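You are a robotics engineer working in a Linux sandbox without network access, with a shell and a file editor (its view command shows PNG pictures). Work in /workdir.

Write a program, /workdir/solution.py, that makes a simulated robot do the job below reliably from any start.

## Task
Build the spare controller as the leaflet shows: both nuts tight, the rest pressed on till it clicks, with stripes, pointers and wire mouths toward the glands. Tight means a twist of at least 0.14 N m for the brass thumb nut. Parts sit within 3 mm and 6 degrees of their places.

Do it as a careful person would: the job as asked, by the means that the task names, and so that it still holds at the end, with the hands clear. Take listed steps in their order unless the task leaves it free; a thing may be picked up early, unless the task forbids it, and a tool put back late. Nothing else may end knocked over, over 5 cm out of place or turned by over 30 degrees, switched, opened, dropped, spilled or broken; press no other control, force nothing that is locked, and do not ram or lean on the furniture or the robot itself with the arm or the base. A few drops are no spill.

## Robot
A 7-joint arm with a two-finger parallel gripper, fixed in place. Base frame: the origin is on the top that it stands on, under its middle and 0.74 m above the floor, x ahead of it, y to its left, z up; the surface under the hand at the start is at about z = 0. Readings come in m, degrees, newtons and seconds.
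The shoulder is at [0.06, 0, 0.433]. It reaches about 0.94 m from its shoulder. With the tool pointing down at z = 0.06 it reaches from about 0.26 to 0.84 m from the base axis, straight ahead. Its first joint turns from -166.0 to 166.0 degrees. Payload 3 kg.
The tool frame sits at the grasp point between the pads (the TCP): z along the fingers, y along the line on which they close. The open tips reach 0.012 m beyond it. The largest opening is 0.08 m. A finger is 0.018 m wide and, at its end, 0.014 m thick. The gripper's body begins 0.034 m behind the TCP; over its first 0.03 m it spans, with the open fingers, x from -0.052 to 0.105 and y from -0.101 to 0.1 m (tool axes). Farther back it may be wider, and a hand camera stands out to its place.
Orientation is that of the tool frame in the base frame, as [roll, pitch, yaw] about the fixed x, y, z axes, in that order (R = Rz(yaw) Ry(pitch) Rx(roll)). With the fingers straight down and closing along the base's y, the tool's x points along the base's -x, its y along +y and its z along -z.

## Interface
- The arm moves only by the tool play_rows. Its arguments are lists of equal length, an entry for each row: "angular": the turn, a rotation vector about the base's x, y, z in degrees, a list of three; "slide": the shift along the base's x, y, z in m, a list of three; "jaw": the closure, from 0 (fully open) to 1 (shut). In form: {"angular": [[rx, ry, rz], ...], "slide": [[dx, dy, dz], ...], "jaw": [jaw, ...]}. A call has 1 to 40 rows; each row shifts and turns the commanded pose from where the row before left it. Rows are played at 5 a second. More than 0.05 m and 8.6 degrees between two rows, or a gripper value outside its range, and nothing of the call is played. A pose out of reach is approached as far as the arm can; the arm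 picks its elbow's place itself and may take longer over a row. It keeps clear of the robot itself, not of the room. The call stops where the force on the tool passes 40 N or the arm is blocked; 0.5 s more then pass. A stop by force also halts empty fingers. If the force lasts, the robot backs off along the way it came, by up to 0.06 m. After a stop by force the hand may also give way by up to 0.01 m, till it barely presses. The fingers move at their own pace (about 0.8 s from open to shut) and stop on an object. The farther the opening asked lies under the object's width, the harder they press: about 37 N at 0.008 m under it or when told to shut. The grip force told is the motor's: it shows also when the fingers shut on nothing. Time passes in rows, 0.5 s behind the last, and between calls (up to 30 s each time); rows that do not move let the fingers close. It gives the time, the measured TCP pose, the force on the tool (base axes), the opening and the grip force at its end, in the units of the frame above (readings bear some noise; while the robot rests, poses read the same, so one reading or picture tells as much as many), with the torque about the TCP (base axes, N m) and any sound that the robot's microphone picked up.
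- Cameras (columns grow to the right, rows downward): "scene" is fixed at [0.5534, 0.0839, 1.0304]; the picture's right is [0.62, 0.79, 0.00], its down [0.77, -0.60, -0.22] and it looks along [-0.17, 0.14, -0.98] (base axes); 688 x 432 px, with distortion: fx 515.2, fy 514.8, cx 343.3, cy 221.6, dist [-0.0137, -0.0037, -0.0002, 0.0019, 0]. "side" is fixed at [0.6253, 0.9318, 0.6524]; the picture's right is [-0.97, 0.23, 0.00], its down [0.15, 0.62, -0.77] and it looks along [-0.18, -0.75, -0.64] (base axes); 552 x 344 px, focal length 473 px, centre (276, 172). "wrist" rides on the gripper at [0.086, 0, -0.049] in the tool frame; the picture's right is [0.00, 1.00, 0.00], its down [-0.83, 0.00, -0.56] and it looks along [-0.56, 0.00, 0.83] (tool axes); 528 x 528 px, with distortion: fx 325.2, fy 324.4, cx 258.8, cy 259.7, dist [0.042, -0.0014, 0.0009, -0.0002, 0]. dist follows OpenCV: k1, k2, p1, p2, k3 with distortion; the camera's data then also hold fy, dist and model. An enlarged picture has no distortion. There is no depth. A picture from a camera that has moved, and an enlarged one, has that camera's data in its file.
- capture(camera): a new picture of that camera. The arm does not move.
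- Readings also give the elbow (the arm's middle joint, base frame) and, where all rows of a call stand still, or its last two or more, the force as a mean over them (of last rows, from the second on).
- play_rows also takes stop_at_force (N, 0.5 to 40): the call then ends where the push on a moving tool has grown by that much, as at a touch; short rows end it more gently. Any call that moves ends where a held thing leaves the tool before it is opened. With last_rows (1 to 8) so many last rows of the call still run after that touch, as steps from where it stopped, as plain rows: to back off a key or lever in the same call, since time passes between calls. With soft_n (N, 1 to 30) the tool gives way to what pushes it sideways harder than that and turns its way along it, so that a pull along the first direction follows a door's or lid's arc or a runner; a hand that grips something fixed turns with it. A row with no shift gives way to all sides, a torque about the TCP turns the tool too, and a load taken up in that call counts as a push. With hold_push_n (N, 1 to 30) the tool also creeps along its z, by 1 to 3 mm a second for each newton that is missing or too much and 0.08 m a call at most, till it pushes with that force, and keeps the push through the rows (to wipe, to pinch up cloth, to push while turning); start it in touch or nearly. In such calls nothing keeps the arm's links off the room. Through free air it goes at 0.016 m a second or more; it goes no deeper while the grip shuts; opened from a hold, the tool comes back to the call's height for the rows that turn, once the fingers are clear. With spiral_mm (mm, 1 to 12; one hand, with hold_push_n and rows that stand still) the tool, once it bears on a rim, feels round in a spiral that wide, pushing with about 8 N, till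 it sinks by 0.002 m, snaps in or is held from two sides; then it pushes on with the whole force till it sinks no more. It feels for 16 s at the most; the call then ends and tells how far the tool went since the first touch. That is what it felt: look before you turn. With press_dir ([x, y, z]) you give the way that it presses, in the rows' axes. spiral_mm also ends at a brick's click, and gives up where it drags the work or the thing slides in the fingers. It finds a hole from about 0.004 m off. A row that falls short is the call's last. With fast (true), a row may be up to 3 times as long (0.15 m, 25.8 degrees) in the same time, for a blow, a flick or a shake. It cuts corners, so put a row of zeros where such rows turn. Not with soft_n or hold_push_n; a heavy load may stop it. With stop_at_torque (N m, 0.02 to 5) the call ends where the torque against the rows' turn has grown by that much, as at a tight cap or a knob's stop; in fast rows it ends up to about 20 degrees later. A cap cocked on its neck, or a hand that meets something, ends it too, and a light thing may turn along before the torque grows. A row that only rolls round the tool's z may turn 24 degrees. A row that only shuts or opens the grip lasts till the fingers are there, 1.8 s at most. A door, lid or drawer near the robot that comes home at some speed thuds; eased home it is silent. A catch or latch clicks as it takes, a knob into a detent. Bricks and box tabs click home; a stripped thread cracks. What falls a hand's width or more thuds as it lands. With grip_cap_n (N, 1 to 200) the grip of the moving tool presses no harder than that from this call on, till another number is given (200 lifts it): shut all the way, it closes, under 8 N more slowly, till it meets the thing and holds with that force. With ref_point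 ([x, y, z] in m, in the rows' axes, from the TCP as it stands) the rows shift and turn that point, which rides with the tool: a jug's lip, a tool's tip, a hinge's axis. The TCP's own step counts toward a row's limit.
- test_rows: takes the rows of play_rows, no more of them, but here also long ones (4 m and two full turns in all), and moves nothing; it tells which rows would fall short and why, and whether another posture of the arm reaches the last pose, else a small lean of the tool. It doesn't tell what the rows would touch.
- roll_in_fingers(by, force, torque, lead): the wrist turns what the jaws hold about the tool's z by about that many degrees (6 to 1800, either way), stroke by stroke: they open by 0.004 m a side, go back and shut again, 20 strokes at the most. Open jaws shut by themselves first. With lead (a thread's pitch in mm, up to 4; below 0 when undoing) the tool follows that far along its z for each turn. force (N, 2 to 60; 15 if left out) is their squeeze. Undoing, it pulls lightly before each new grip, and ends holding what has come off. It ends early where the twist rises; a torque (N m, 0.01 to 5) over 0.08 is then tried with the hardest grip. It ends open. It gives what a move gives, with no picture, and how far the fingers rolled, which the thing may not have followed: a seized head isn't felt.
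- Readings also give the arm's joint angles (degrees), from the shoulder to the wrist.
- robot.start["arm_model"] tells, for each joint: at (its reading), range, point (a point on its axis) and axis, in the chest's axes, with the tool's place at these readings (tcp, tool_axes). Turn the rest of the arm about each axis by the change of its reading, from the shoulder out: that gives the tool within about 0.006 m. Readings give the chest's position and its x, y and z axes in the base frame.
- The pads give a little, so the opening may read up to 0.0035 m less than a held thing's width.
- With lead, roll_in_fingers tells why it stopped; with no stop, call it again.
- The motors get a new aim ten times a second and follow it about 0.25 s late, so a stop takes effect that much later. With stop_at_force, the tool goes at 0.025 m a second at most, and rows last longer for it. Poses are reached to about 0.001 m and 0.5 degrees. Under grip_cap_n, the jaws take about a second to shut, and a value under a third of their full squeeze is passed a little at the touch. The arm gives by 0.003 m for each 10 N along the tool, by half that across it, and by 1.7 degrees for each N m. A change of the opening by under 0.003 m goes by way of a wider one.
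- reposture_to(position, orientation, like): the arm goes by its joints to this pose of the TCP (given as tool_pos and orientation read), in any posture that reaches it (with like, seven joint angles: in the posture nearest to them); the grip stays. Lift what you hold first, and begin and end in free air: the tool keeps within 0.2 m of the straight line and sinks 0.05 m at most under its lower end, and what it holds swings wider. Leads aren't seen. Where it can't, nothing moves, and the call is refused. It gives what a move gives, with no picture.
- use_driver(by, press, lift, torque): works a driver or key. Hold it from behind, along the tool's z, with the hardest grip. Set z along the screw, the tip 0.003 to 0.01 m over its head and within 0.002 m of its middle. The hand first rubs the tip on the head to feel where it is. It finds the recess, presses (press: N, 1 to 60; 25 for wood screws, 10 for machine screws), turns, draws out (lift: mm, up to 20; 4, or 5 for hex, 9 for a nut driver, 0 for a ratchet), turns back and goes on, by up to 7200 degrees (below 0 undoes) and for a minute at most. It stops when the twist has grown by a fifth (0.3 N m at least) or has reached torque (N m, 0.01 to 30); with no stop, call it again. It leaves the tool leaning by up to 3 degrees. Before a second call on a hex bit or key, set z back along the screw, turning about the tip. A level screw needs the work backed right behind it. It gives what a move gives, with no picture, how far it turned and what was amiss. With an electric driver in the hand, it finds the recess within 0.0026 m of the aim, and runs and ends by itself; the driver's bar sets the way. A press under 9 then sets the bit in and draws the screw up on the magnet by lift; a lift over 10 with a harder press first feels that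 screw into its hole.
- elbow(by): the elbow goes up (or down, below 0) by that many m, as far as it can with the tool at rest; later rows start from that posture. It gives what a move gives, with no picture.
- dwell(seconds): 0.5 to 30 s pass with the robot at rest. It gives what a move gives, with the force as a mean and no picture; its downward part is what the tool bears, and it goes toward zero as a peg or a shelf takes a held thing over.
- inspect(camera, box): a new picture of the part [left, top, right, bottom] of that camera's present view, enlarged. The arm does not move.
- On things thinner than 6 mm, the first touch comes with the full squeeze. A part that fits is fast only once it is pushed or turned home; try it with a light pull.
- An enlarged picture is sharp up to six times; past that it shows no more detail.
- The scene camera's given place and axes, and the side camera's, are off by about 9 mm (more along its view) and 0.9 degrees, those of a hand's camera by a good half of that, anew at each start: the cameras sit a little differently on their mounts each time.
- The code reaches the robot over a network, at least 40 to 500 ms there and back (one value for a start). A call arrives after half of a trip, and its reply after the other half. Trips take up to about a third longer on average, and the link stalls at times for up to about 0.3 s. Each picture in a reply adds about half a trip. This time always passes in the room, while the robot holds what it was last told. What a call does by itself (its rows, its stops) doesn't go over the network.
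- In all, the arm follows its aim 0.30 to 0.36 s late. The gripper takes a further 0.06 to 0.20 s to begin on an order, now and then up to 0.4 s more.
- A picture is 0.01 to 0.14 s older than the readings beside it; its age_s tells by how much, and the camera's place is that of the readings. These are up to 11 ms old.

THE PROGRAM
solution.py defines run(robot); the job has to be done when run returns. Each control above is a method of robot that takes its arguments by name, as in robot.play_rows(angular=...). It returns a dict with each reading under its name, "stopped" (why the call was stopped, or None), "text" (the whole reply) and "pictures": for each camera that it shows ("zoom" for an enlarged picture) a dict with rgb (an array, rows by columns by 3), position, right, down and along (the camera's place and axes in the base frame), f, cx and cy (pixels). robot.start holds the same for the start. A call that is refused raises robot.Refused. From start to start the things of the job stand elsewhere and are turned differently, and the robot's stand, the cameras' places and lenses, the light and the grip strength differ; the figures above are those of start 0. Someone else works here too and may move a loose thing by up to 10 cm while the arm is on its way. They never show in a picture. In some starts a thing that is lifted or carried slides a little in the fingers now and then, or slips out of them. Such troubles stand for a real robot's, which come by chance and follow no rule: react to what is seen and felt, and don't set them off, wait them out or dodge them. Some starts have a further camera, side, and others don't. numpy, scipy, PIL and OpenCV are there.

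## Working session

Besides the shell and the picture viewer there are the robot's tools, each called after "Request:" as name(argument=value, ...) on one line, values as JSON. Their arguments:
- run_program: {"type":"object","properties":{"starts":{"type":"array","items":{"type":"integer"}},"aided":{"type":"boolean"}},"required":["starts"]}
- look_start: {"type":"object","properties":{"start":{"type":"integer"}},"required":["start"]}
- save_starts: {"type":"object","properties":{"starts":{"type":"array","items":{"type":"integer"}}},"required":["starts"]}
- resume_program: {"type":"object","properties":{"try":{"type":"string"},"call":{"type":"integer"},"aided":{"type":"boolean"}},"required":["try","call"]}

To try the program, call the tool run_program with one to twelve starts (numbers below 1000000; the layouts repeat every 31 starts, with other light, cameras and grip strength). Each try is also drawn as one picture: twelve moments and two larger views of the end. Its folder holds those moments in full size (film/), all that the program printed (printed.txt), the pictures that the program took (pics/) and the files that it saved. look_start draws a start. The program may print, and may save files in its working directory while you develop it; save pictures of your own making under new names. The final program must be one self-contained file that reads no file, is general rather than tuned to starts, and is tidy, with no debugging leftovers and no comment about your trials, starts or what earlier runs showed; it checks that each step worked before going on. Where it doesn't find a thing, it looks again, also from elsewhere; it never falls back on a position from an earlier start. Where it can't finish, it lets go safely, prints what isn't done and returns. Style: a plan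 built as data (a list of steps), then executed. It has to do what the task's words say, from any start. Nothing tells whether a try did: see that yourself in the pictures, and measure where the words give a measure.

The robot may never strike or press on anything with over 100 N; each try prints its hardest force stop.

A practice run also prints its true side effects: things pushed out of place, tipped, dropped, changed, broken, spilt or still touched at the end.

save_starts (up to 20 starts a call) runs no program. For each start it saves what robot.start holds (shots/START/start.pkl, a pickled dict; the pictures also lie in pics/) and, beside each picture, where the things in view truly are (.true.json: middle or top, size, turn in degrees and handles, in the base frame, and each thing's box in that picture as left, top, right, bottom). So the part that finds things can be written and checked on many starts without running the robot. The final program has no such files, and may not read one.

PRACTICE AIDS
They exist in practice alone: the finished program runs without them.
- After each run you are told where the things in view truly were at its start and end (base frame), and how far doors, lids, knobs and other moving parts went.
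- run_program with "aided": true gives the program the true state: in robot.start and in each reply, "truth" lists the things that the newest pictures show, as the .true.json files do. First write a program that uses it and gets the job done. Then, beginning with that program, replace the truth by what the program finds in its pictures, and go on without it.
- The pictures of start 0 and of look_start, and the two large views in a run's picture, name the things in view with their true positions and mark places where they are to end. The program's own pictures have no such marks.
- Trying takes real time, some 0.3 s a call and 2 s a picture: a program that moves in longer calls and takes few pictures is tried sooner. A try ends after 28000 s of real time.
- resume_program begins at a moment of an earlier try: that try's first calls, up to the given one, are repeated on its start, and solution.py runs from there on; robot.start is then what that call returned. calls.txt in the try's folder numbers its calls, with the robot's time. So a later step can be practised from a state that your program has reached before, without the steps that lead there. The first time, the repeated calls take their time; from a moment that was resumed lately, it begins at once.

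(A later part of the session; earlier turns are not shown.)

View /tmp/a.png

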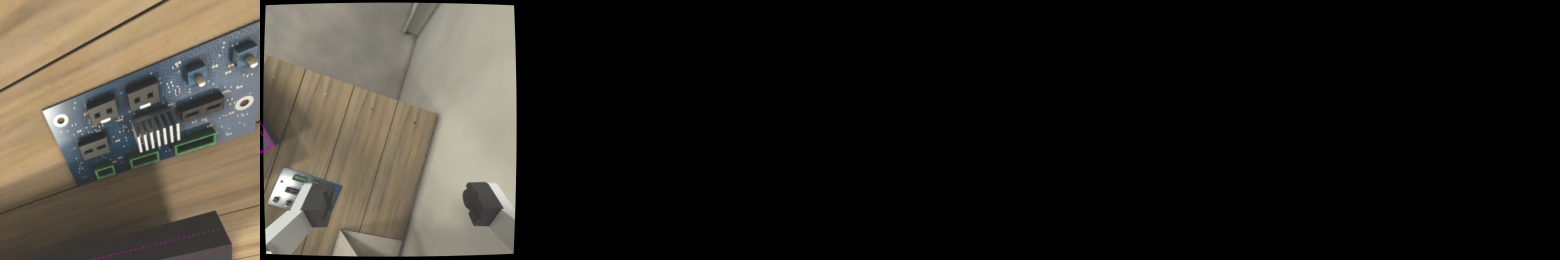

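```bash
cd /workdir; ls; ls src dev; wc -l src/*.py dev/*.py; cat src/01_geom.py src/02_models.py
```

```text
dev
mk
pics
runs
shots
solution.py
src
start0
tab.py
dev:
M0.npy
M0t.npy
ba.py
c1.py
c2.py
d.py
k1.py
m1.py
m2.py
m3.py
m4.py
mont.py
mount0.npy
o1.py
s1.py
s2.py
st.py
t1.py
tools.py
v1.py
v10.py
v11.py
v12.py
v2.py
v3.py
v4.py
v5.py
v6.py
v7.py
v8.py
v9.py
x0.py
x1.py

src:
01_geom.py
02_models.py
03_view.py
04_world.py
05_kinematics.py
06_arm.py
07_colour.py
   208 src/01_geom.py
   113 src/02_models.py
   177 src/03_view.py
    56 src/04_world.py
    72 src/05_kinematics.py
    77 src/06_arm.py
   252 src/07_colour.py
    67 dev/ba.py
    19 dev/c1.py
    54 dev/c2.py
    16 dev/d.py
    12 dev/k1.py
    27 dev/m1.py
    35 dev/m2.py
    31 dev/m3.py
    15 dev/m4.py
    16 dev/mont.py
    17 dev/o1.py
     8 dev/s1.py
    19 dev/s2.py
     5 dev/st.py
    13 dev/t1.py
    72 dev/tools.py
     9 dev/v1.py
    18 dev/v10.py
    10 dev/v11.py
     7 dev/v12.py
    11 dev/v2.py
    30 dev/v3.py
    11 dev/v4.py
    19 dev/v5.py
     8 dev/v6.py
    27 dev/v7.py
    22 dev/v8.py
    12 dev/v9.py
    77 dev/x0.py
    65 dev/x1.py
  1707 total
import functools
import itertools
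from types import SimpleNamespace

import cv2
import numpy as np
from scipy.optimize import least_squares
from scipy.spatial.transform import Rotation

# ---------------------------------------------------------------- geometry
# Lengths are in mm and angles in degrees. A pose is a 4 x 4 matrix.

X, Y, Z = np.eye(3)


def unit(v):
    return v / np.maximum(np.linalg.norm(v, axis=-1, keepdims=True), 1e-12)


def shift(*xyz):
    pose = np.eye(4)
    pose[:3, 3] = np.hstack(xyz)
    return pose


def turn(rotvec):
    pose = np.eye(4)
    pose[:3, :3] = cv2.Rodrigues(np.radians(np.asarray(rotvec, float)))[0]
    return pose


def inverse(pose):
    return np.linalg.inv(pose)


def apply(pose, points):
    return np.asarray(points) @ pose[:3, :3].T + pose[:3, 3]


def nudged(pose, twist):
    """The pose shifted by twist[:3] and turned about its own origin by twist[3:]."""
    moved = turn(twist[3:]) @ pose
    moved[:3, 3] = pose[:3, 3] + twist[:3]
    return moved


def twist_between(a, b):
    """The twist with which nudged() takes pose a to pose b."""
    rotvec = Rotation.from_matrix(b[:3, :3] @ a[:3, :3].T).as_rotvec(degrees=True)
    return np.r_[b[:3, 3] - a[:3, 3], rotvec]


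def gap(a, b):
    """The distance and the angle between two poses."""
    twist = twist_between(a, b)
    return np.linalg.norm(twist[:3]), np.linalg.norm(twist[3:])


def angle(u, v):
    return np.degrees(np.arccos(np.clip(unit(u) @ unit(v), -1, 1)))


def heading(v):
    return np.degrees(np.arctan2(v[1], v[0]))


def flat(x, y, yaw, z=0.0):
    return shift(x, y, z) @ turn(Z * yaw)


class Solid:
    """A convex prism: an anticlockwise outline drawn from z0 to z1, then placed."""

    def __init__(self, outline, z0, z1, paint, place=None, taper=1.0, bevel=0.0):
        outline = np.asarray(outline, float)
        count, middle = len(outline), outline.mean(0)
        low = np.c_[outline, np.full(count, z0)]
        high = np.c_[middle + (outline - middle) * taper, np.full(count, z1)]
        self.corners = apply(np.eye(4) if place is None else place, np.r_[low, high])
        self.paint, self.bevel = paint, bevel
        self.shade = {"white": 1, "black": -1}.get(paint, 0) * (z1 - z0 < 0.1)  # of a mark against its face
        ring = [(i, (i + 1) % count) for i in range(count)]
        self.faces = [[i, j, j + count, i + count] for i, j in ring]
        self.faces += [list(range(count))[::-1], list(range(count, 2 * count))]
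        a, b, c = (self.corners[[face[k] for face in self.faces]] for k in range(3))
        self.normals = unit(np.cross(b - a, c - b))
        self.offsets = (self.normals * a).sum(1)
        # Each edge: its two corners, then the two faces that meet in it.
        self.edges = np.array([edge for i, j in ring for edge in (
            (i, j, i, count), (i + count, j + count, i, count + 1), (j, j + count, i, j))])


def oblong(x, y, width, depth, radius=0.0):
    signs = np.array([(1, 1), (-1, 1), (-1, -1), (1, -1)])
    corners = (x, y) + signs * (width / 2 - radius, depth / 2 - radius)
    if not radius:
        return corners
    arcs = np.radians(90 * np.arange(4)[:, None] + np.linspace(0, 90, 5))
    return (corners[:, None] + radius * np.stack([np.cos(arcs), np.sin(arcs)], -1)).reshape(-1, 2)


def circle(x, y, diameter, sides=24):
    around = np.radians(np.arange(sides) * 360 / sides)
    return (x, y) + diameter / 2 * np.c_[np.cos(around), np.sin(around)]


def block(x, y, width, depth, z0, z1, paint, **more):
    return Solid(oblong(x, y, width, depth), z0, z1, paint, **more)


def post(x, y, diameter, z0, z1, paint, sides=24, **more):
    return Solid(circle(x, y, diameter, sides), z0, z1, paint, **more)


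def mark(outline, z, paint, place=None):
    """A flat patch on a face."""
    return Solid(outline, z - 0.01, z + 0.03, paint, place)


class Shape:
    """A thing made of solids, with sample points on its edges and faces, that far apart."""

    def __init__(self, solids, spacing=1.0):
        self.solids, self.spacing = solids, spacing
        self.corners = np.concatenate([s.corners for s in solids])
        self.low, self.high = self.corners.min(0), self.corners.max(0)
        self.middle = (self.low + self.high) / 2
        self.radius = np.linalg.norm(self.corners - self.middle, axis=1).max()

    def distance(self, points, most=1e3, paint=None):
        """A lower bound of each point's distance (in the shape's frame), told up to most."""
        distances = np.full(len(points), float(most))
        close = np.flatnonzero(np.abs(points - self.middle).max(1, initial=0) < self.radius + most)
        points = points[close]
        for solid in self.solids:
            if paint in (None, solid.paint):
                boxed = (points > solid.corners.min(0) - most) & (points < solid.corners.max(0) + most)
                near = np.flatnonzero(boxed.all(1))
                outside = (points[near] @ solid.normals.T - solid.offsets).max(1)
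                distances[close[near]] = np.minimum(distances[close[near]], outside)
        return distances

    def hides(self, points, eye):
        """Which of the points (in the shape's frame) it hides from the eye."""
        hidden = np.zeros(len(points), bool)
        rays = eye - points
        for solid in self.solids:
            room = solid.offsets - points @ solid.normals.T
            rate = rays @ solid.normals.T
            reached = room / np.where(np.abs(rate) < 1e-9, 1e-9, rate)
            enter = np.where(rate <= -1e-9, reached, 0).max(1)
            leave = np.where(rate > -1e-9, reached, 1).min(1)
            hidden |= (leave - enter) * np.linalg.norm(rays, axis=1) > 0.02
        return hidden

    def edges(self):
        """Samples along the edges, less those where two solids of one paint lie flush."""
        ends = np.concatenate([s.corners[s.edges[:, :2]] for s in self.solids])
        sides = np.concatenate([s.normals[s.edges[:, 2:]] for s in self.solids])
        owners = [s for s in self.solids for _ in s.edges]
        lengths = np.linalg.norm(ends[:, 1] - ends[:, 0], axis=1)
        sharp = (sides[:, 0] * sides[:, 1]).sum(1) < 0.8
        counts = np.diff(np.round(np.r_[0, np.cumsum(lengths * (lengths > 0.1))] / self.spacing)).astype(int)
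        edge = np.repeat(np.arange(len(counts)), counts)
        part_way = np.concatenate([(np.arange(n) + 1) / (n + 1) for n in counts])
        points = ends[edge, 0] + (ends[edge, 1] - ends[edge, 0]) * part_way[:, None]
        paints = np.array([s.paint for s in owners])[edge]
        keep = np.ones(len(edge), bool)
        for paint in set(paints):
            own = np.flatnonzero((paints == paint) & sharp[edge])
            a, b = 0.3 * sides[edge[own]].transpose(1, 0, 2)
            before, behind, beyond = (self.distance(points[own] + by, 1, paint) < 0 for by in (a - b, b - a, a + b))
            keep[own] = ~((before != behind) & ~beyond)
        edge = edge[keep]
        return SimpleNamespace(points=points[keep], tangents=unit(ends[edge, 1] - ends[edge, 0]), sides=sides[edge],
                               sharp=sharp[edge], bevels=np.array([s.bevel for s in owners])[edge],
                               shades=np.array([s.shade for s in owners])[edge])

    def edges_seen(self, eye):
        """The visible edge samples: their places, tangents, ways outward across the view and shades."""
        edges = self.edges
        sight = unit(eye - edges.points)
        facing = np.einsum("nkj,nj->nk", edges.sides, sight) > 0
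        outline = facing[:, 0] != facing[:, 1]
        across = np.cross(edges.tangents, sight)
        seen = (outline | facing.all(1) & edges.sharp) & (np.linalg.norm(across, axis=1) > 0.25)
        points, outward, across = edges.points[seen], edges.sides[seen].sum(1), unit(across[seen])
        sideways = np.where(edges.shades[seen, None], edges.sides[seen, 0], outward)
        across *= np.where((across * sideways).sum(1) < 0, -1, 1)[:, None]
        clear = ~self.hides(points + 0.12 * unit(outward), eye)
        rounding = np.where(outline[seen, None], across, unit(outward)) - outward
        points = points + (edges.bevels * edges.sharp)[seen, None] * rounding
        return points[clear], edges.tangents[seen][clear], across[clear], edges.shades[seen][clear]

    @functools.cache
    def skin(self, spacing):
        """Samples spread evenly over the open faces, with their normals and paints."""
        fans = [(s.corners[[face[0], b, c]], normal, s.paint) for s in self.solids
                for face, normal in zip(s.faces, s.normals) for b, c in zip(face[1:], face[2:])]
        corners, normals, paints = map(np.array, zip(*fans))
        areas = np.linalg.norm(np.cross(corners[:, 1] - corners[:, 0], corners[:, 2] - corners[:, 0]), axis=1) / 2
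        fan = np.searchsorted(np.cumsum(areas), np.arange(0.5 * spacing ** 2, areas.sum(), spacing ** 2))
        shares = np.arange(1, len(fan) + 1)[:, None] * (0.7548777, 0.5698403) % 1
        shares = np.where(shares.sum(1, keepdims=True) > 1, 1 - shares, shares)
        points = corners[fan, 0] + np.einsum("nk,nkj->nj", shares, corners[fan, 1:] - corners[fan, :1])
        free = self.distance(points + 0.015 * normals[fan], 1) > 0
        return SimpleNamespace(points=points[free], normals=normals[fan][free], paints=paints[fan][free])


# ---------------------------------------------------------------- the things of the job
# Case and board share a frame: x along the long side, the glands toward -y.
# A part's origin is where it bears on its seat, with z up and its marked side toward -y.

FRONT = turn(X * 90)  # stands an outline up, facing -y
PIN = 7.4  # the length of pins, blades and plug feet
FLOOR, RIM, WALL = 8.0, 25.5, 65.0  # the case's inner level, its height, and half its depth
POST = 16.0  # the board's level in the case
STUDS = ((-72, 36), (72, -14))
SOCKET = 10.0  # the sockets' level on the board
WAY = 7.62  # the plugs' pitch


def pair(x, y, apart, width, depth, z, paint):
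    return [mark(oblong(x + side * apart, y, width, depth), z, paint) for side in (-1, 1)]


def pins(apart, width, depth, paint):
    return [block(side * apart, 0, width, depth, -PIN, 0, paint) for side in (-1, 1)]


def case_solids():
    outer, inner = oblong(0, 0, 191.7, 129.8, 9.2), oblong(0, 0, 185.2, 123.2, 6.7)
    solids = [Solid([outer[k - 1], outer[k], inner[k], inner[k - 1]], 3, RIM, "pale") for k in range(len(outer))]
    solids.append(Solid(inner, 3, FLOOR, "pale"))
    for x, y in STUDS + ((-72, -42), (72, -42), (72, 42), (0, 36), (0, -36), (40, 0), (-40, 0)):
        solids.append(post(x, y, 11, FLOOR, POST - 0.2, "pale", 16, taper=0.8))
    solids += [post(x, y, 5, POST - 1, 30.5, "steel", 12) for x, y in STUDS]
    for side in (-1, 1):
        solids += [block(105 * side, 0, 22, 43.4, 0, 4.3, "pale"), post(107.4 * side, 0, 8.7, 4, 9, "steel", 12)]
    return solids + [post(x, 13.7, 19, WALL - 1, WALL + 18.5, "black", 12, place=FRONT) for x in (-50, -12, 32)]


def board_solids():
    solids = [block(0, 0, 166, 104, 0, 2, "blue")]
    for x, y in STUDS:
        solids += [mark(circle(x, y, 13.5), 2, "steel"), mark(circle(x, y, 6.6), 2.02, "any")]
    for x in (-36, -4):
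        solids += [block(x, 32.7, 22, 17.6, 2, SOCKET, "black"), mark(oblong(x, 25.3, 8.1, 2.7), SOCKET, "white")]
        solids += pair(x, 33, 5, 4.9, 4.9, SOCKET, "black")
    solids += [block(-52, -2.2, 25, 18.5, 2, SOCKET, "black")] + pair(-52, -2, 6, 8.7, 4.1, SOCKET, "black")
    solids += [block(38, -0.1, 30.6, 11.2, 2, SOCKET, "black")] + pair(38, 0, 8, 10.8, 4.2, SOCKET, "black")
    for x, ways in ((-50, 2), (-12, 3), (32, 4)):
        solids.append(block(x, -36, ways * WAY + 3.2, 13, 2, SOCKET, "green"))
        solids.append(mark(oblong(x, -36, ways * WAY - 0.6, 9.2), SOCKET, "any"))
    for x in (34, 66):
        solids += [block(x, 34, 12, 12, 2, 9.7, "blue"), post(x, 34, 5, 9.7, 20, "steel", 12)]
    return solids + [block(5 * fin, 1, 2, 18, 2, 26, "steel") for fin in range(-3, 4)]


def short_holder_solids():
    solids = [block(0, 0, 156, 48, 0, 5, "grey", bevel=1)]
    for x in (-55, 0):
        solids += [block(x, 0, 27, 22, 5, 14, "grey")] + pair(x, 0, 5, 4.2, 4.2, 14, "any")
    return solids + [block(55, 0, 30, 23, 5, 14, "grey")] + pair(55, 0, 6, 8.2, 3.5, 14, "any")


def long_holder_solids():
    solids = [block(0, 0, 204, 48, 0, 5, "grey", bevel=1), block(-78, 0, 35, 16, 5, 14, "grey")]
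    for x, ways in ((-25.75, 2), (22.5, 3), (78.5, 4)):
        solids += [block(x, 0, ways * WAY + 7.1, 17, 5, 14, "grey"), mark(oblong(x, 0, ways * WAY + 0.9, 10), 14, "any")]
    return solids + pair(-78, 0, 8, 10, 3.4, 14, "any")


def capacitor_solids():
    around = np.radians(np.linspace(-116, -64, 4))
    arc = np.c_[np.cos(around), np.sin(around)]
    stripe = Solid(np.r_[11.2 * arc, 9.2 * arc[[-1, 0]]], 0.9, 34.1, "white", bevel=0.3)
    body = post(0, 0, 21.8, 0, 34, "black", bevel=1, place=turn(Z * 7.5))
    return [body, stripe, mark(circle(0, 0, 17.2), 34, "steel")] + pins(5, 2, 2, "steel")


def plug_solids(ways):
    solids = [block(0, 0, ways * WAY + 0.7, 14, 0, 17, "green", bevel=0.6),
              block(0, 0, ways * WAY - 1.2, 8, -PIN, 0, "green")]
    for x in (np.arange(ways) - (ways - 1) / 2) * WAY:
        solids += [mark(circle(x, 0.7, 5.4, 16), 17, "steel"), mark(oblong(x, 7.3, 5.1, 5.1), 7, "black", FRONT)]
    return solids


class Kind:
    """A sort of thing: its shape and chief paint, and for a part the size of its body.

    alike is the least turn about z after which it looks the same, if there is one."""

    def __init__(self, name, solids, paint, size=None, alike=360, is_round=False, spacing=0.8):
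        self.name, self.paint, self.size, self.alike, self.is_round = name, paint, size, alike, is_round
        self.shape = Shape(solids, spacing)
        self.centre = Z * size[2] / 2 if size else self.shape.middle


CASE = Kind("case", case_solids(), "pale", spacing=2.0)
CASE_BLOCK = Shape([Solid(oblong(0, 0, 191.7, 129.8, 9.2), 3, RIM, "not wood"), block(0, 0, 232, 43.4, 0, 4.3, "not wood")]
                   + [post(x, 13.7, 19, WALL - 1, WALL + 17, "not wood", 8, place=FRONT) for x in (-50, -12, 32)])
BOARD = Kind("circuit board", board_solids(), "blue", spacing=1.5)
SHORT_HOLDER = Kind("short holder", short_holder_solids(), "grey", spacing=1.5)
LONG_HOLDER = Kind("long holder", long_holder_solids(), "grey", spacing=1.5)
LEAFLET = Kind("leaflet", [block(0, 145, 420, 290, -1, 0, "paper", place=turn(X * 66))], "paper", spacing=6.0)

CAPACITOR = Kind("capacitor", capacitor_solids(), "black", (22, 22, 34), is_round=True)
RELAY = Kind("relay", [block(0, 0, 24, 18, 0, 25, "orange", bevel=0.7)] + pins(6, 6, 1.4, "brass"),
             "orange", (24, 18, 25), alike=180)
FUSE = Kind("fuse", [block(0, 0, 28, 8.2, 0, 18, "yellow", bevel=0.6), block(0, 0, 29.2, 9.2, 18, 21, "yellow", bevel=0.5)]
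            + pins(8, 8, 1.4, "steel"), "yellow", (29.2, 9.2, 21), alike=180)
PLUGS = {ways: Kind(f"{ways}-way plug", plug_solids(ways), "green", (ways * WAY + 0.7, 14, 17)) for ways in (2, 3, 4)}
KNOB = Kind("knob", [post(0, 0, 16.2, 0, 15.3, "black"), post(0, 0, 14.4, 14, 16.8, "black"),
                     mark(oblong(0, -3.6, 1.5, 7.3), 16.8, "white"), mark(oblong(0, 8.5, 1.5, 15), 8.2, "white", FRONT)],
            "black", (15.6, 15.6, 16.8), is_round=True, spacing=0.6)
NUT = Kind("thumb nut", [post(0, 0, 11.7, 0, 9, "brass"), post(0, 0, 18.8, 9, 19, "brass", bevel=0.7),
                         mark(circle(0, 0, 5.9), 19, "black")], "brass", (19, 19, 19), alike=0, is_round=True)
PARTS = (CAPACITOR, RELAY, FUSE, *PLUGS.values(), KNOB, NUT)
```

```bash
cd /workdir; cat src/03_view.py src/04_world.py
```

```text
# ---------------------------------------------------------------- pictures and edge fitting

def camera_pose(picture):
    pose = shift(1000 * np.asarray(picture["position"]))
    axes = np.stack([picture[name] for name in ("right", "down", "along")], 1)
    pose[:3, :3] = Rotation.from_matrix(axes).as_matrix()
    return pose


class View:
    """One picture without distortion, taken from that tool pose by a camera on that mount."""

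    def __init__(self, picture, tool, mount):
        self.rgb, self.focus = picture["rgb"], float(picture["f"])
        self.centre = np.array([picture["cx"], picture["cy"]], float)
        self.size = np.array(self.rgb.shape[1::-1])
        self.usable = np.full(self.rgb.shape[:2], 255, np.uint8)
        if "dist" in picture:
            ideal = np.array([[self.focus, 0, self.centre[0]], [0, self.focus, self.centre[1]], Z])
            real = ideal.copy()
            real[1, 1] = picture.get("fy", self.focus)
            self.rgb, self.usable = (cv2.undistort(image, real, np.asarray(picture["dist"], float), None, ideal)
                                     for image in (self.rgb, self.usable))
        self.usable = cv2.erode(self.usable // 255, np.ones((7, 7), np.uint8), borderValue=0)
        self.tool, self.pose = tool, tool @ mount
        self.blurs, self.paint_odds, self.range = {}, None, None

    @property
    def eye(self):
        return self.pose[:3, 3]

    def project(self, points):
        seen = (points - self.eye) @ self.pose[:3, :3]
        return self.centre + self.focus * seen[..., :2] / np.maximum(seen[..., 2:], 1.0)

    def rays(self, pixels):
        pixels = (np.asarray(pixels, float) - self.centre) / self.focus
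        return unit(np.concatenate([pixels, np.ones_like(pixels[..., :1])], -1) @ self.pose[:3, :3].T)

    def on_level(self, pixels, z):
        rays = self.rays(pixels)
        return self.eye + rays * (z - self.eye[2]) / np.minimum(rays[..., 2:], -1e-3)

    def read(self, image, points):
        """An image's values where the points appear; those beyond it get its border's."""
        columns, rows = np.moveaxis(np.clip(self.project(points) + 0.5, 0, self.size - 1).astype(int), -1, 0)
        return image[rows, columns]

    def shows(self, points):
        return self.read(self.usable, points) > 0

    def covered(self, solids, pose, grown=0):
        """The pixels that these solids cover, and so many more around them."""
        mask = np.zeros_like(self.usable)
        for solid in solids:
            corners = apply(pose, solid.corners)
            if ((corners - self.eye) @ self.pose[:3, 2]).max() > 0:
                outline = np.clip(self.project(corners), -2e4, 2e4).round().astype(np.int32)
                cv2.fillConvexPoly(mask, cv2.convexHull(outline), 1)
        return cv2.dilate(mask, np.ones((2 * round(grown) + 1,) * 2, np.uint8)) > 0

    def scale(self, point):
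        """Pixels for each mm at that point."""
        return self.focus / max((point - self.eye) @ self.pose[:3, 2], 1.0)

    def blurred(self, sigma):
        level = max(0, round(2 * np.log2(max(sigma, 0.1) / 0.7)))
        if level not in self.blurs:
            self.blurs[level] = cv2.GaussianBlur(self.rgb.astype(np.float32), (0, 0), 0.7 * 2 ** (level / 2))
        return self.blurs[level]


def sample(image, pixels):
    """The image's values at a two-dimensional array of pixel places."""
    return cv2.remap(image, pixels.astype(np.float32), None, cv2.INTER_LINEAR, borderMode=cv2.BORDER_REPLICATE)


CONTRASTS = np.array([[0.58, 2, 0], [0.58, -2, 2], [0.58, 0, -2]])  # a change of hue counts more than a shadow


class EdgeSearch:
    """The colour steps that a view shows beside the edges of a placed shape."""

    def __init__(self, view, shape, pose, reach, others=()):
        self.view = view
        points, tangents, across, shades = shape.edges_seen(apply(inverse(pose), view.eye))
        world = apply(pose, points)
        keep = view.shows(world)
        for other, place in others:
            back = inverse(place)
            keep &= ~other.hides(apply(back, world), apply(back, view.eye))
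        self.points, world = points[keep], world[keep]
        self.across = across[keep] @ pose[:3, :3].T
        self.levels, self.strength = np.zeros((2, len(world), 1))
        if not len(world):
            return
        scale = view.scale(world.mean(0))
        step = max(reach / 12, 0.7 / scale)
        count = int(np.ceil(reach / step)) + 2
        steps = step * np.arange(-count, count + 1)
        line = world[:, None] + self.across[:, None] * steps[:, None]
        along = (tangents[keep] @ pose[:3, :3].T)[:, None] * max(0.3, 1.5 / scale)
        image = view.blurred(0.6 * step * scale)
        colours = sum(sample(image, view.project(line + k * along)) for k in (-1, 0, 1)) / 3
        rise = np.linalg.norm((colours[:, 2:] - colours[:, :-2]) @ CONTRASTS, axis=2)
        contrast = (rise / (colours[:, 1:-1].mean(2) + 40))[:, 1:-1]
        before, here, after = rise[:, :-2], rise[:, 1:-1], rise[:, 2:]
        peak = (here > before) & (here >= after) & view.shows(line[:, 2:-2])
        peak &= (colours[:, 3:-1] - colours[:, 1:-3]).sum(2) * shades[keep, None] <= 0
        fraction = 0.5 * (before - after) / np.minimum(before - 2 * here + after, -1e-6)
        self.strength = peak * contrast ** 2 / (contrast ** 2 + 0.07 ** 2)
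        self.strength *= np.sqrt(contrast / (contrast + 0.3))
        self.levels = (world * self.across).sum(1)[:, None] + steps[2:-2] + step * fraction * peak

    def match(self, world, width):
        """For each sample at its present place: the way to the best step, and its weight."""
        misses = self.levels - (world * self.across).sum(1)[:, None]
        weights = self.strength / (1 + (misses / width) ** 2) ** 2
        best = np.arange(len(world)), weights.argmax(1)
        return misses[best], weights[best]

    def slopes(self, world, origin):
        """How the samples move across their edges under a twist about the origin."""
        return np.c_[self.across, np.radians(np.cross(world - origin, self.across))]


def fit_edges(shape, pose, views, reaches, spread=(5, 5, 5, 20, 20, 20), axes=None, others=()):
    """Refine a pose on the views' edges, within the spread (along the axes) of the guess.

    Each view may be shifted a little against the rest. Returns the pose and each edge sample's support."""
    axes = np.kron(np.eye(2), np.eye(3) if axes is None else axes)
    prior = axes @ np.diag(np.asarray(spread, float) ** -2) @ axes.T
    guess, supports, offsets = pose, [], np.zeros((len(views), 3))
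    for reach in reaches:
        searches = [EdgeSearch(view, shape, shift(by) @ pose, reach, others) for view, by in zip(views, offsets)]
        for width in reach * np.array([0.8, 0.6, 0.45, 0.35, 0.3]):
            stiffness = np.repeat([0.03 * len(search.points) / width ** 2 + 10 for search in searches], 3)
            normal = np.diag(np.r_[np.zeros(6), stiffness])
            normal[:6, :6] = prior
            pull, supports = np.r_[prior @ twist_between(pose, guess), -stiffness * offsets.ravel()], []
            for search, by, own in zip(searches, offsets, np.eye(len(views))):
                world = apply(pose, search.points) + by
                misses, weights = search.match(world, width)
                slopes = np.c_[search.slopes(world, pose[:3, 3]), np.kron(own, search.across)]
                normal += slopes.T * weights @ slopes / width ** 2
                pull += slopes.T @ (weights * misses) / width ** 2
                supports.append(weights)
            step = np.linalg.solve(normal, pull)
            pose, offsets = nudged(pose, step[:6]), offsets + step[6:].reshape(-1, 3)
    return pose, np.concatenate([[0.0], *supports])


def fit_mount(shape, pose, views, mount, nominal, reaches, spread):
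    """Refine the hand camera's mount together with the pose of a thing that all views show."""
    prior, guess, support = np.diag(np.r_[spread, [8] * 3, [1] * 3].astype(float) ** -2), pose, 0.0
    for reach in reaches:
        searches = [EdgeSearch(view, shape, pose, reach) for view in views]
        for width in reach * np.array([0.8, 0.6, 0.45, 0.35, 0.3]):
            normal, supports = prior.copy(), []
            pull = prior @ np.r_[twist_between(pose, guess), twist_between(mount, nominal)]
            for search in searches:
                view = search.view
                world = apply(view.pose @ inverse(view.tool @ mount) @ pose, search.points)
                misses, weights = search.match(world, width)
                slopes = np.c_[search.slopes(world, pose[:3, 3]),
                               -search.slopes(world, view.eye) @ np.kron(np.eye(2), view.tool[:3, :3])]
                normal += slopes.T * weights @ slopes / width ** 2
                pull += slopes.T @ (weights * misses) / width ** 2
                supports.append(weights)
            step = np.linalg.solve(normal, pull)
            pose, mount = nudged(pose, step[:6]), nudged(mount, step[6:])
        support = np.concatenate(supports).mean()
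        for view in views:
            view.pose = view.tool @ mount
    return pose, mount, support


# ---------------------------------------------------------------- the hand and the room

TIP = 12.3  # how far the fingers reach beyond the TCP
SIDEWAYS = np.eye(4)[:, [1, 2, 0, 3]]  # draws an outline in y and z along x
FINGER = Shape([block(0, 7, 18, 14, -6, TIP, "any"),
                Solid([(0, -36), (26, -36), (26, -23), (14, -6), (0, -6)], -10.5, 10.5, "any", SIDEWAYS)], 4)
PALM = Shape([block(0, 0, 48, 202, -50, -34, "any"), block(0, 0, 64, 204, -110, -46, "any"),
              block(-42, 0, 24, 30, -86, -48, "any"), post(0, 0, 110, -240, -110, "any", 8),
              Solid([(60, -72), (98, -47), (115, -70), (80, -100), (30, -100)][::-1], -25, 25, "any", FRONT)], 14)
PLATE = Shape([block(5, 30, 310, 360, 0, 100, "any")])


def hull_points(shape):
    return np.r_[shape.corners, shape.edges.points, shape.skin(1.3 * shape.spacing).points]


FINGER_POINTS, PALM_POINTS = hull_points(FINGER), hull_points(PALM)


def finger_points(opening):
    one = FINGER_POINTS + Y * opening / 2
    return np.r_[one, one * (1, -1, 1)]


def carried(poses, points):
    """The points under each pose of a batch."""
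    poses = np.asarray(poses, np.float32)
    return np.asarray(points, np.float32) @ poses[:, :3, :3].transpose(0, 2, 1) + poses[:, None, :3, 3]


class Terrain:
    """The heights of placed shapes over the table, in cells of 1 mm."""

    CORNER, CELLS = np.array([-400, -1100]), (2200, 1550)

    def __init__(self, placed, ground=None):
        self.heights = np.zeros(self.CELLS, np.float32)
        outlines = [apply(pose, solid.corners) for shape, pose in placed for solid in shape.solids]
        for corners in sorted(outlines, key=lambda corners: corners[:, 2].max()):
            hull = cv2.convexHull(np.round(16 * (corners[:, :2] - self.CORNER)).astype(np.int32))
            cv2.fillConvexPoly(self.heights, hull, float(corners[:, 2].max()), shift=4)
        if ground is not None:
            self.heights = np.maximum(self.heights, ground)

    @functools.lru_cache(16)
    def grown(self, margin):
        form = cv2.MORPH_ELLIPSE if margin < 7 else cv2.MORPH_RECT
        heights = cv2.dilate(self.heights, cv2.getStructuringElement(form, (2 * margin + 1,) * 2))
        return np.where(heights > 0, heights + margin, np.float32(0.8 if margin < 7 else margin))

    def depth(self, points, margin):
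        """How deep each set of points comes within that margin of anything; 0 if it stays clear."""
        cells = np.clip((points[..., :2] - self.CORNER + 0.5).astype(int), 0, np.array(self.CELLS[::-1]) - 1)
        return np.maximum(0, (self.grown(margin)[cells[..., 1], cells[..., 0]] - points[..., 2]).max(-1))
```

```bash
cd /workdir; cat src/05_kinematics.py src/06_arm.py
```

```text
# ---------------------------------------------------------------- kinematics

def pose_of(reading):
    pose = shift(1000 * np.asarray(reading["tool_pos"]))
    pose[:3, :3] = Rotation.from_euler("xyz", reading["orientation"], degrees=True).as_matrix()
    return pose


def pointing_down(camera_side, tilt=0.0):
    """The tool with its camera toward that heading and raised by the tilt."""
    return turn(Z * camera_side) @ turn(X * 180) @ turn(Y * tilt)


class Kinematics:
    """The arm's joints and tool poses, for whole batches at a time."""

    SPARE = 6  # kept from the ends of each joint's range

    def __init__(self, start):
        model, chest = start["arm_model"], 1000 * np.asarray(start["chest position"])
        self.rest = np.asarray(model["at"], float)
        self.low, self.high = np.asarray(model["range"], float).T + [[self.SPARE], [-self.SPARE]]
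        self.points = 1000 * np.asarray(model["point"]) + chest
        self.axes = unit(np.asarray(model["axis"], float))
        self.tool = shift(1000 * np.asarray(model["tcp"]) + chest)
        self.tool[:3, :3] = Rotation.from_matrix(np.transpose(model["tool_axes"])).as_matrix()

    def forward(self, joints):
        """The tool's poses, and a point on and the way of each joint's axis."""
        chain = np.tile(np.eye(4), (len(joints), 1, 1))
        points, axes = [], []
        for point, axis, by in zip(self.points, self.axes, np.radians(joints - self.rest).T):
            points.append(chain[:, :3, :3] @ point + chain[:, :3, 3])
            axes.append(chain[:, :3, :3] @ axis)
            cross, by = np.cross(np.eye(3), axis), by[:, None, None]
            step = np.tile(np.eye(4), (len(joints), 1, 1))
            step[:, :3, :3] += np.sin(by) * cross + (1 - np.cos(by)) * (cross @ cross)
            step[:, :3, 3] = point - step[:, :3, :3] @ point
            chain = chain @ step
        return chain @ self.tool, np.stack(points, 1), np.stack(axes, 1)

    def follow(self, goals, joints, rounds=25):
        """Joints for the goals, found from those given, and whether each goal is reached."""
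        goals, joints = np.asarray(goals), np.array(joints, float)
        upright = np.array([0, 0, 0.05, 0, 0.015, 0, 0])
        for _ in range(rounds):
            tools, points, axes = self.forward(joints)
            turns = Rotation.from_matrix(goals[:, :3, :3] @ tools[:, :3, :3].transpose(0, 2, 1))
            errors = np.c_[goals[:, :3, 3] - tools[:, :3, 3], 5 * turns.as_rotvec(degrees=True)]
            slopes = np.concatenate([np.radians(np.cross(axes, tools[:, None, :3, 3] - points)), 5 * axes], 2)
            excess = joints - np.clip(joints, self.low, self.high)
            stiffness = upright ** 2 + 4.0 * (excess != 0) + 1e-3 + 2e-5 * (errors ** 2).sum(1, keepdims=True)
            normal = slopes @ slopes.transpose(0, 2, 1) + stiffness[:, None] * np.eye(7)
            pull = slopes @ errors[..., None] - (upright ** 2 * joints + 4.0 * excess)[..., None]
            step = np.linalg.solve(normal, pull)[..., 0]
            joints += step * np.minimum(1, 25 / np.abs(step).max(1, keepdims=True, initial=1e-9))
        return joints, (np.linalg.norm(errors, axis=1) < 1.0) & (np.abs(excess).max(1) < 2)

    def solve(self, goals):
        """A plain posture for each goal, and its strain (infinite if out of reach)."""
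        goals = np.asarray(goals)
        bearing = heading(goals[:, :3, 3].T)
        seeds = np.tile([0.0, 35, 0, 115, 0, 30, 0], (len(goals), 1))
        middle = (self.low[6] + self.high[6]) / 2
        seeds[:, 0] = bearing
        seeds[:, 6] = (bearing - heading(goals[:, :3, 0].T) - middle) % 360 - 180 + middle
        joints, reached = self.follow(goals, seeds)
        room = np.minimum(joints - self.low, self.high - joints)
        strain = np.maximum(0, 1 - room / 12).sum(1) + np.abs(joints[:, 2]) / 20 + np.abs(joints[:, 4]) / 90
        return joints, np.where(reached & (np.abs(joints[:, 2]) < 40), strain, np.inf)


# ---------------------------------------------------------------- moving

class Trouble(Exception):
    """A step went otherwise than planned."""


class Arm:
    """The robot's controls, in mm and poses."""

    TUCKED = np.array([0, -17, 0, 152, 0, 45, 0])  # a posture high over the middle of the table
    TUCKS = np.array([0, 1, 1, 1, 1, 1, 0])

    def __init__(self, robot):
        self.robot, self.kinematics = robot, Kinematics(robot.start)
        self.note(robot.start)
        self.aim, self.jaw = self.pose, 0.0
        self.mount = inverse(self.pose) @ camera_pose(robot.start["pictures"]["wrist"])

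    def note(self, reply):
        self.reply, self.pose = reply, pose_of(reply)
        self.joints = np.asarray(reply["joint angles"], float)
        self.opening = 1000 * reply["gripper_width"]
        return reply

    def play(self, twists, **options):
        """Play rows; tell whether they ran to their end."""
        twists = np.asarray(twists, float)
        for rows in np.array_split(twists, np.ceil(len(twists) / 40)):
            reply = self.note(self.robot.play_rows(angular=rows[:, 3:].tolist(), slide=(rows[:, :3] / 1000).tolist(),
                                                   jaw=[self.jaw] * len(rows), **options))
            if reply["stopped"]:
                self.aim = self.pose
                return False
            for row in rows:
                self.aim = nudged(self.aim, row)
        return True

    def glide(self, *goals, step=45.0, bend=8.0, **options):
        """Move straight through the goals, by that many mm and degrees a row at most."""
        twists = []
        for start, goal in zip((self.aim, *goals), goals):
            distance, turned = gap(start, goal)
            count = int(np.ceil(max(distance / step, turned / bend, 1)))
            twists += [twist_between(start, goal) / count] * count
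        return self.play(twists, **options)

    def postures(self, corners):
        """Closely spaced joint angles along a path through these."""
        legs = [np.linspace(a, b, 2 + int(np.abs(b - a).max() / 2))[1:] for a, b in zip(corners, corners[1:])]
        return np.concatenate([[corners[0]], *legs])

    def sweep(self, corners):
        """The tool's poses, about a row apart, along a path through these postures."""
        poses = self.kinematics.forward(self.postures(corners))[0]
        turns = Rotation.from_matrix(poses[1:, :3, :3] @ poses[:-1, :3, :3].transpose(0, 2, 1)).magnitude()
        rows = np.maximum(np.linalg.norm(np.diff(poses[:, :3, 3], axis=0), axis=1) / 30, np.degrees(turns) / 5.5)
        return poses[np.r_[False, np.diff(np.floor(np.r_[0, np.cumsum(rows)])) > 0]]

    def routes(self, joints):
        """Ways to a posture, from the direct one to the one with the arm tucked up at both ends."""
        for out, back in sorted(itertools.product((0, 0.2, 0.45, 0.7, 1), repeat=2), key=sum):
            ends = ((self.joints, out), (joints, back))
            over = [end + share * self.TUCKS * (self.TUCKED - end) for end, share in ends]
            yield out + back, self.sweep([self.joints, *over, joints])

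    def reposture(self, goal, joints):
        angles = Rotation.from_matrix(goal[:3, :3]).as_euler("xyz", degrees=True)
        try:
            reply = self.robot.reposture_to(position=(goal[:3, 3] / 1000).tolist(), orientation=angles.tolist(),
                                            like=joints.tolist())
        except self.robot.Refused:
            return False
        self.note(reply)
        self.aim = self.pose if reply["stopped"] else goal
        return not reply["stopped"]
```

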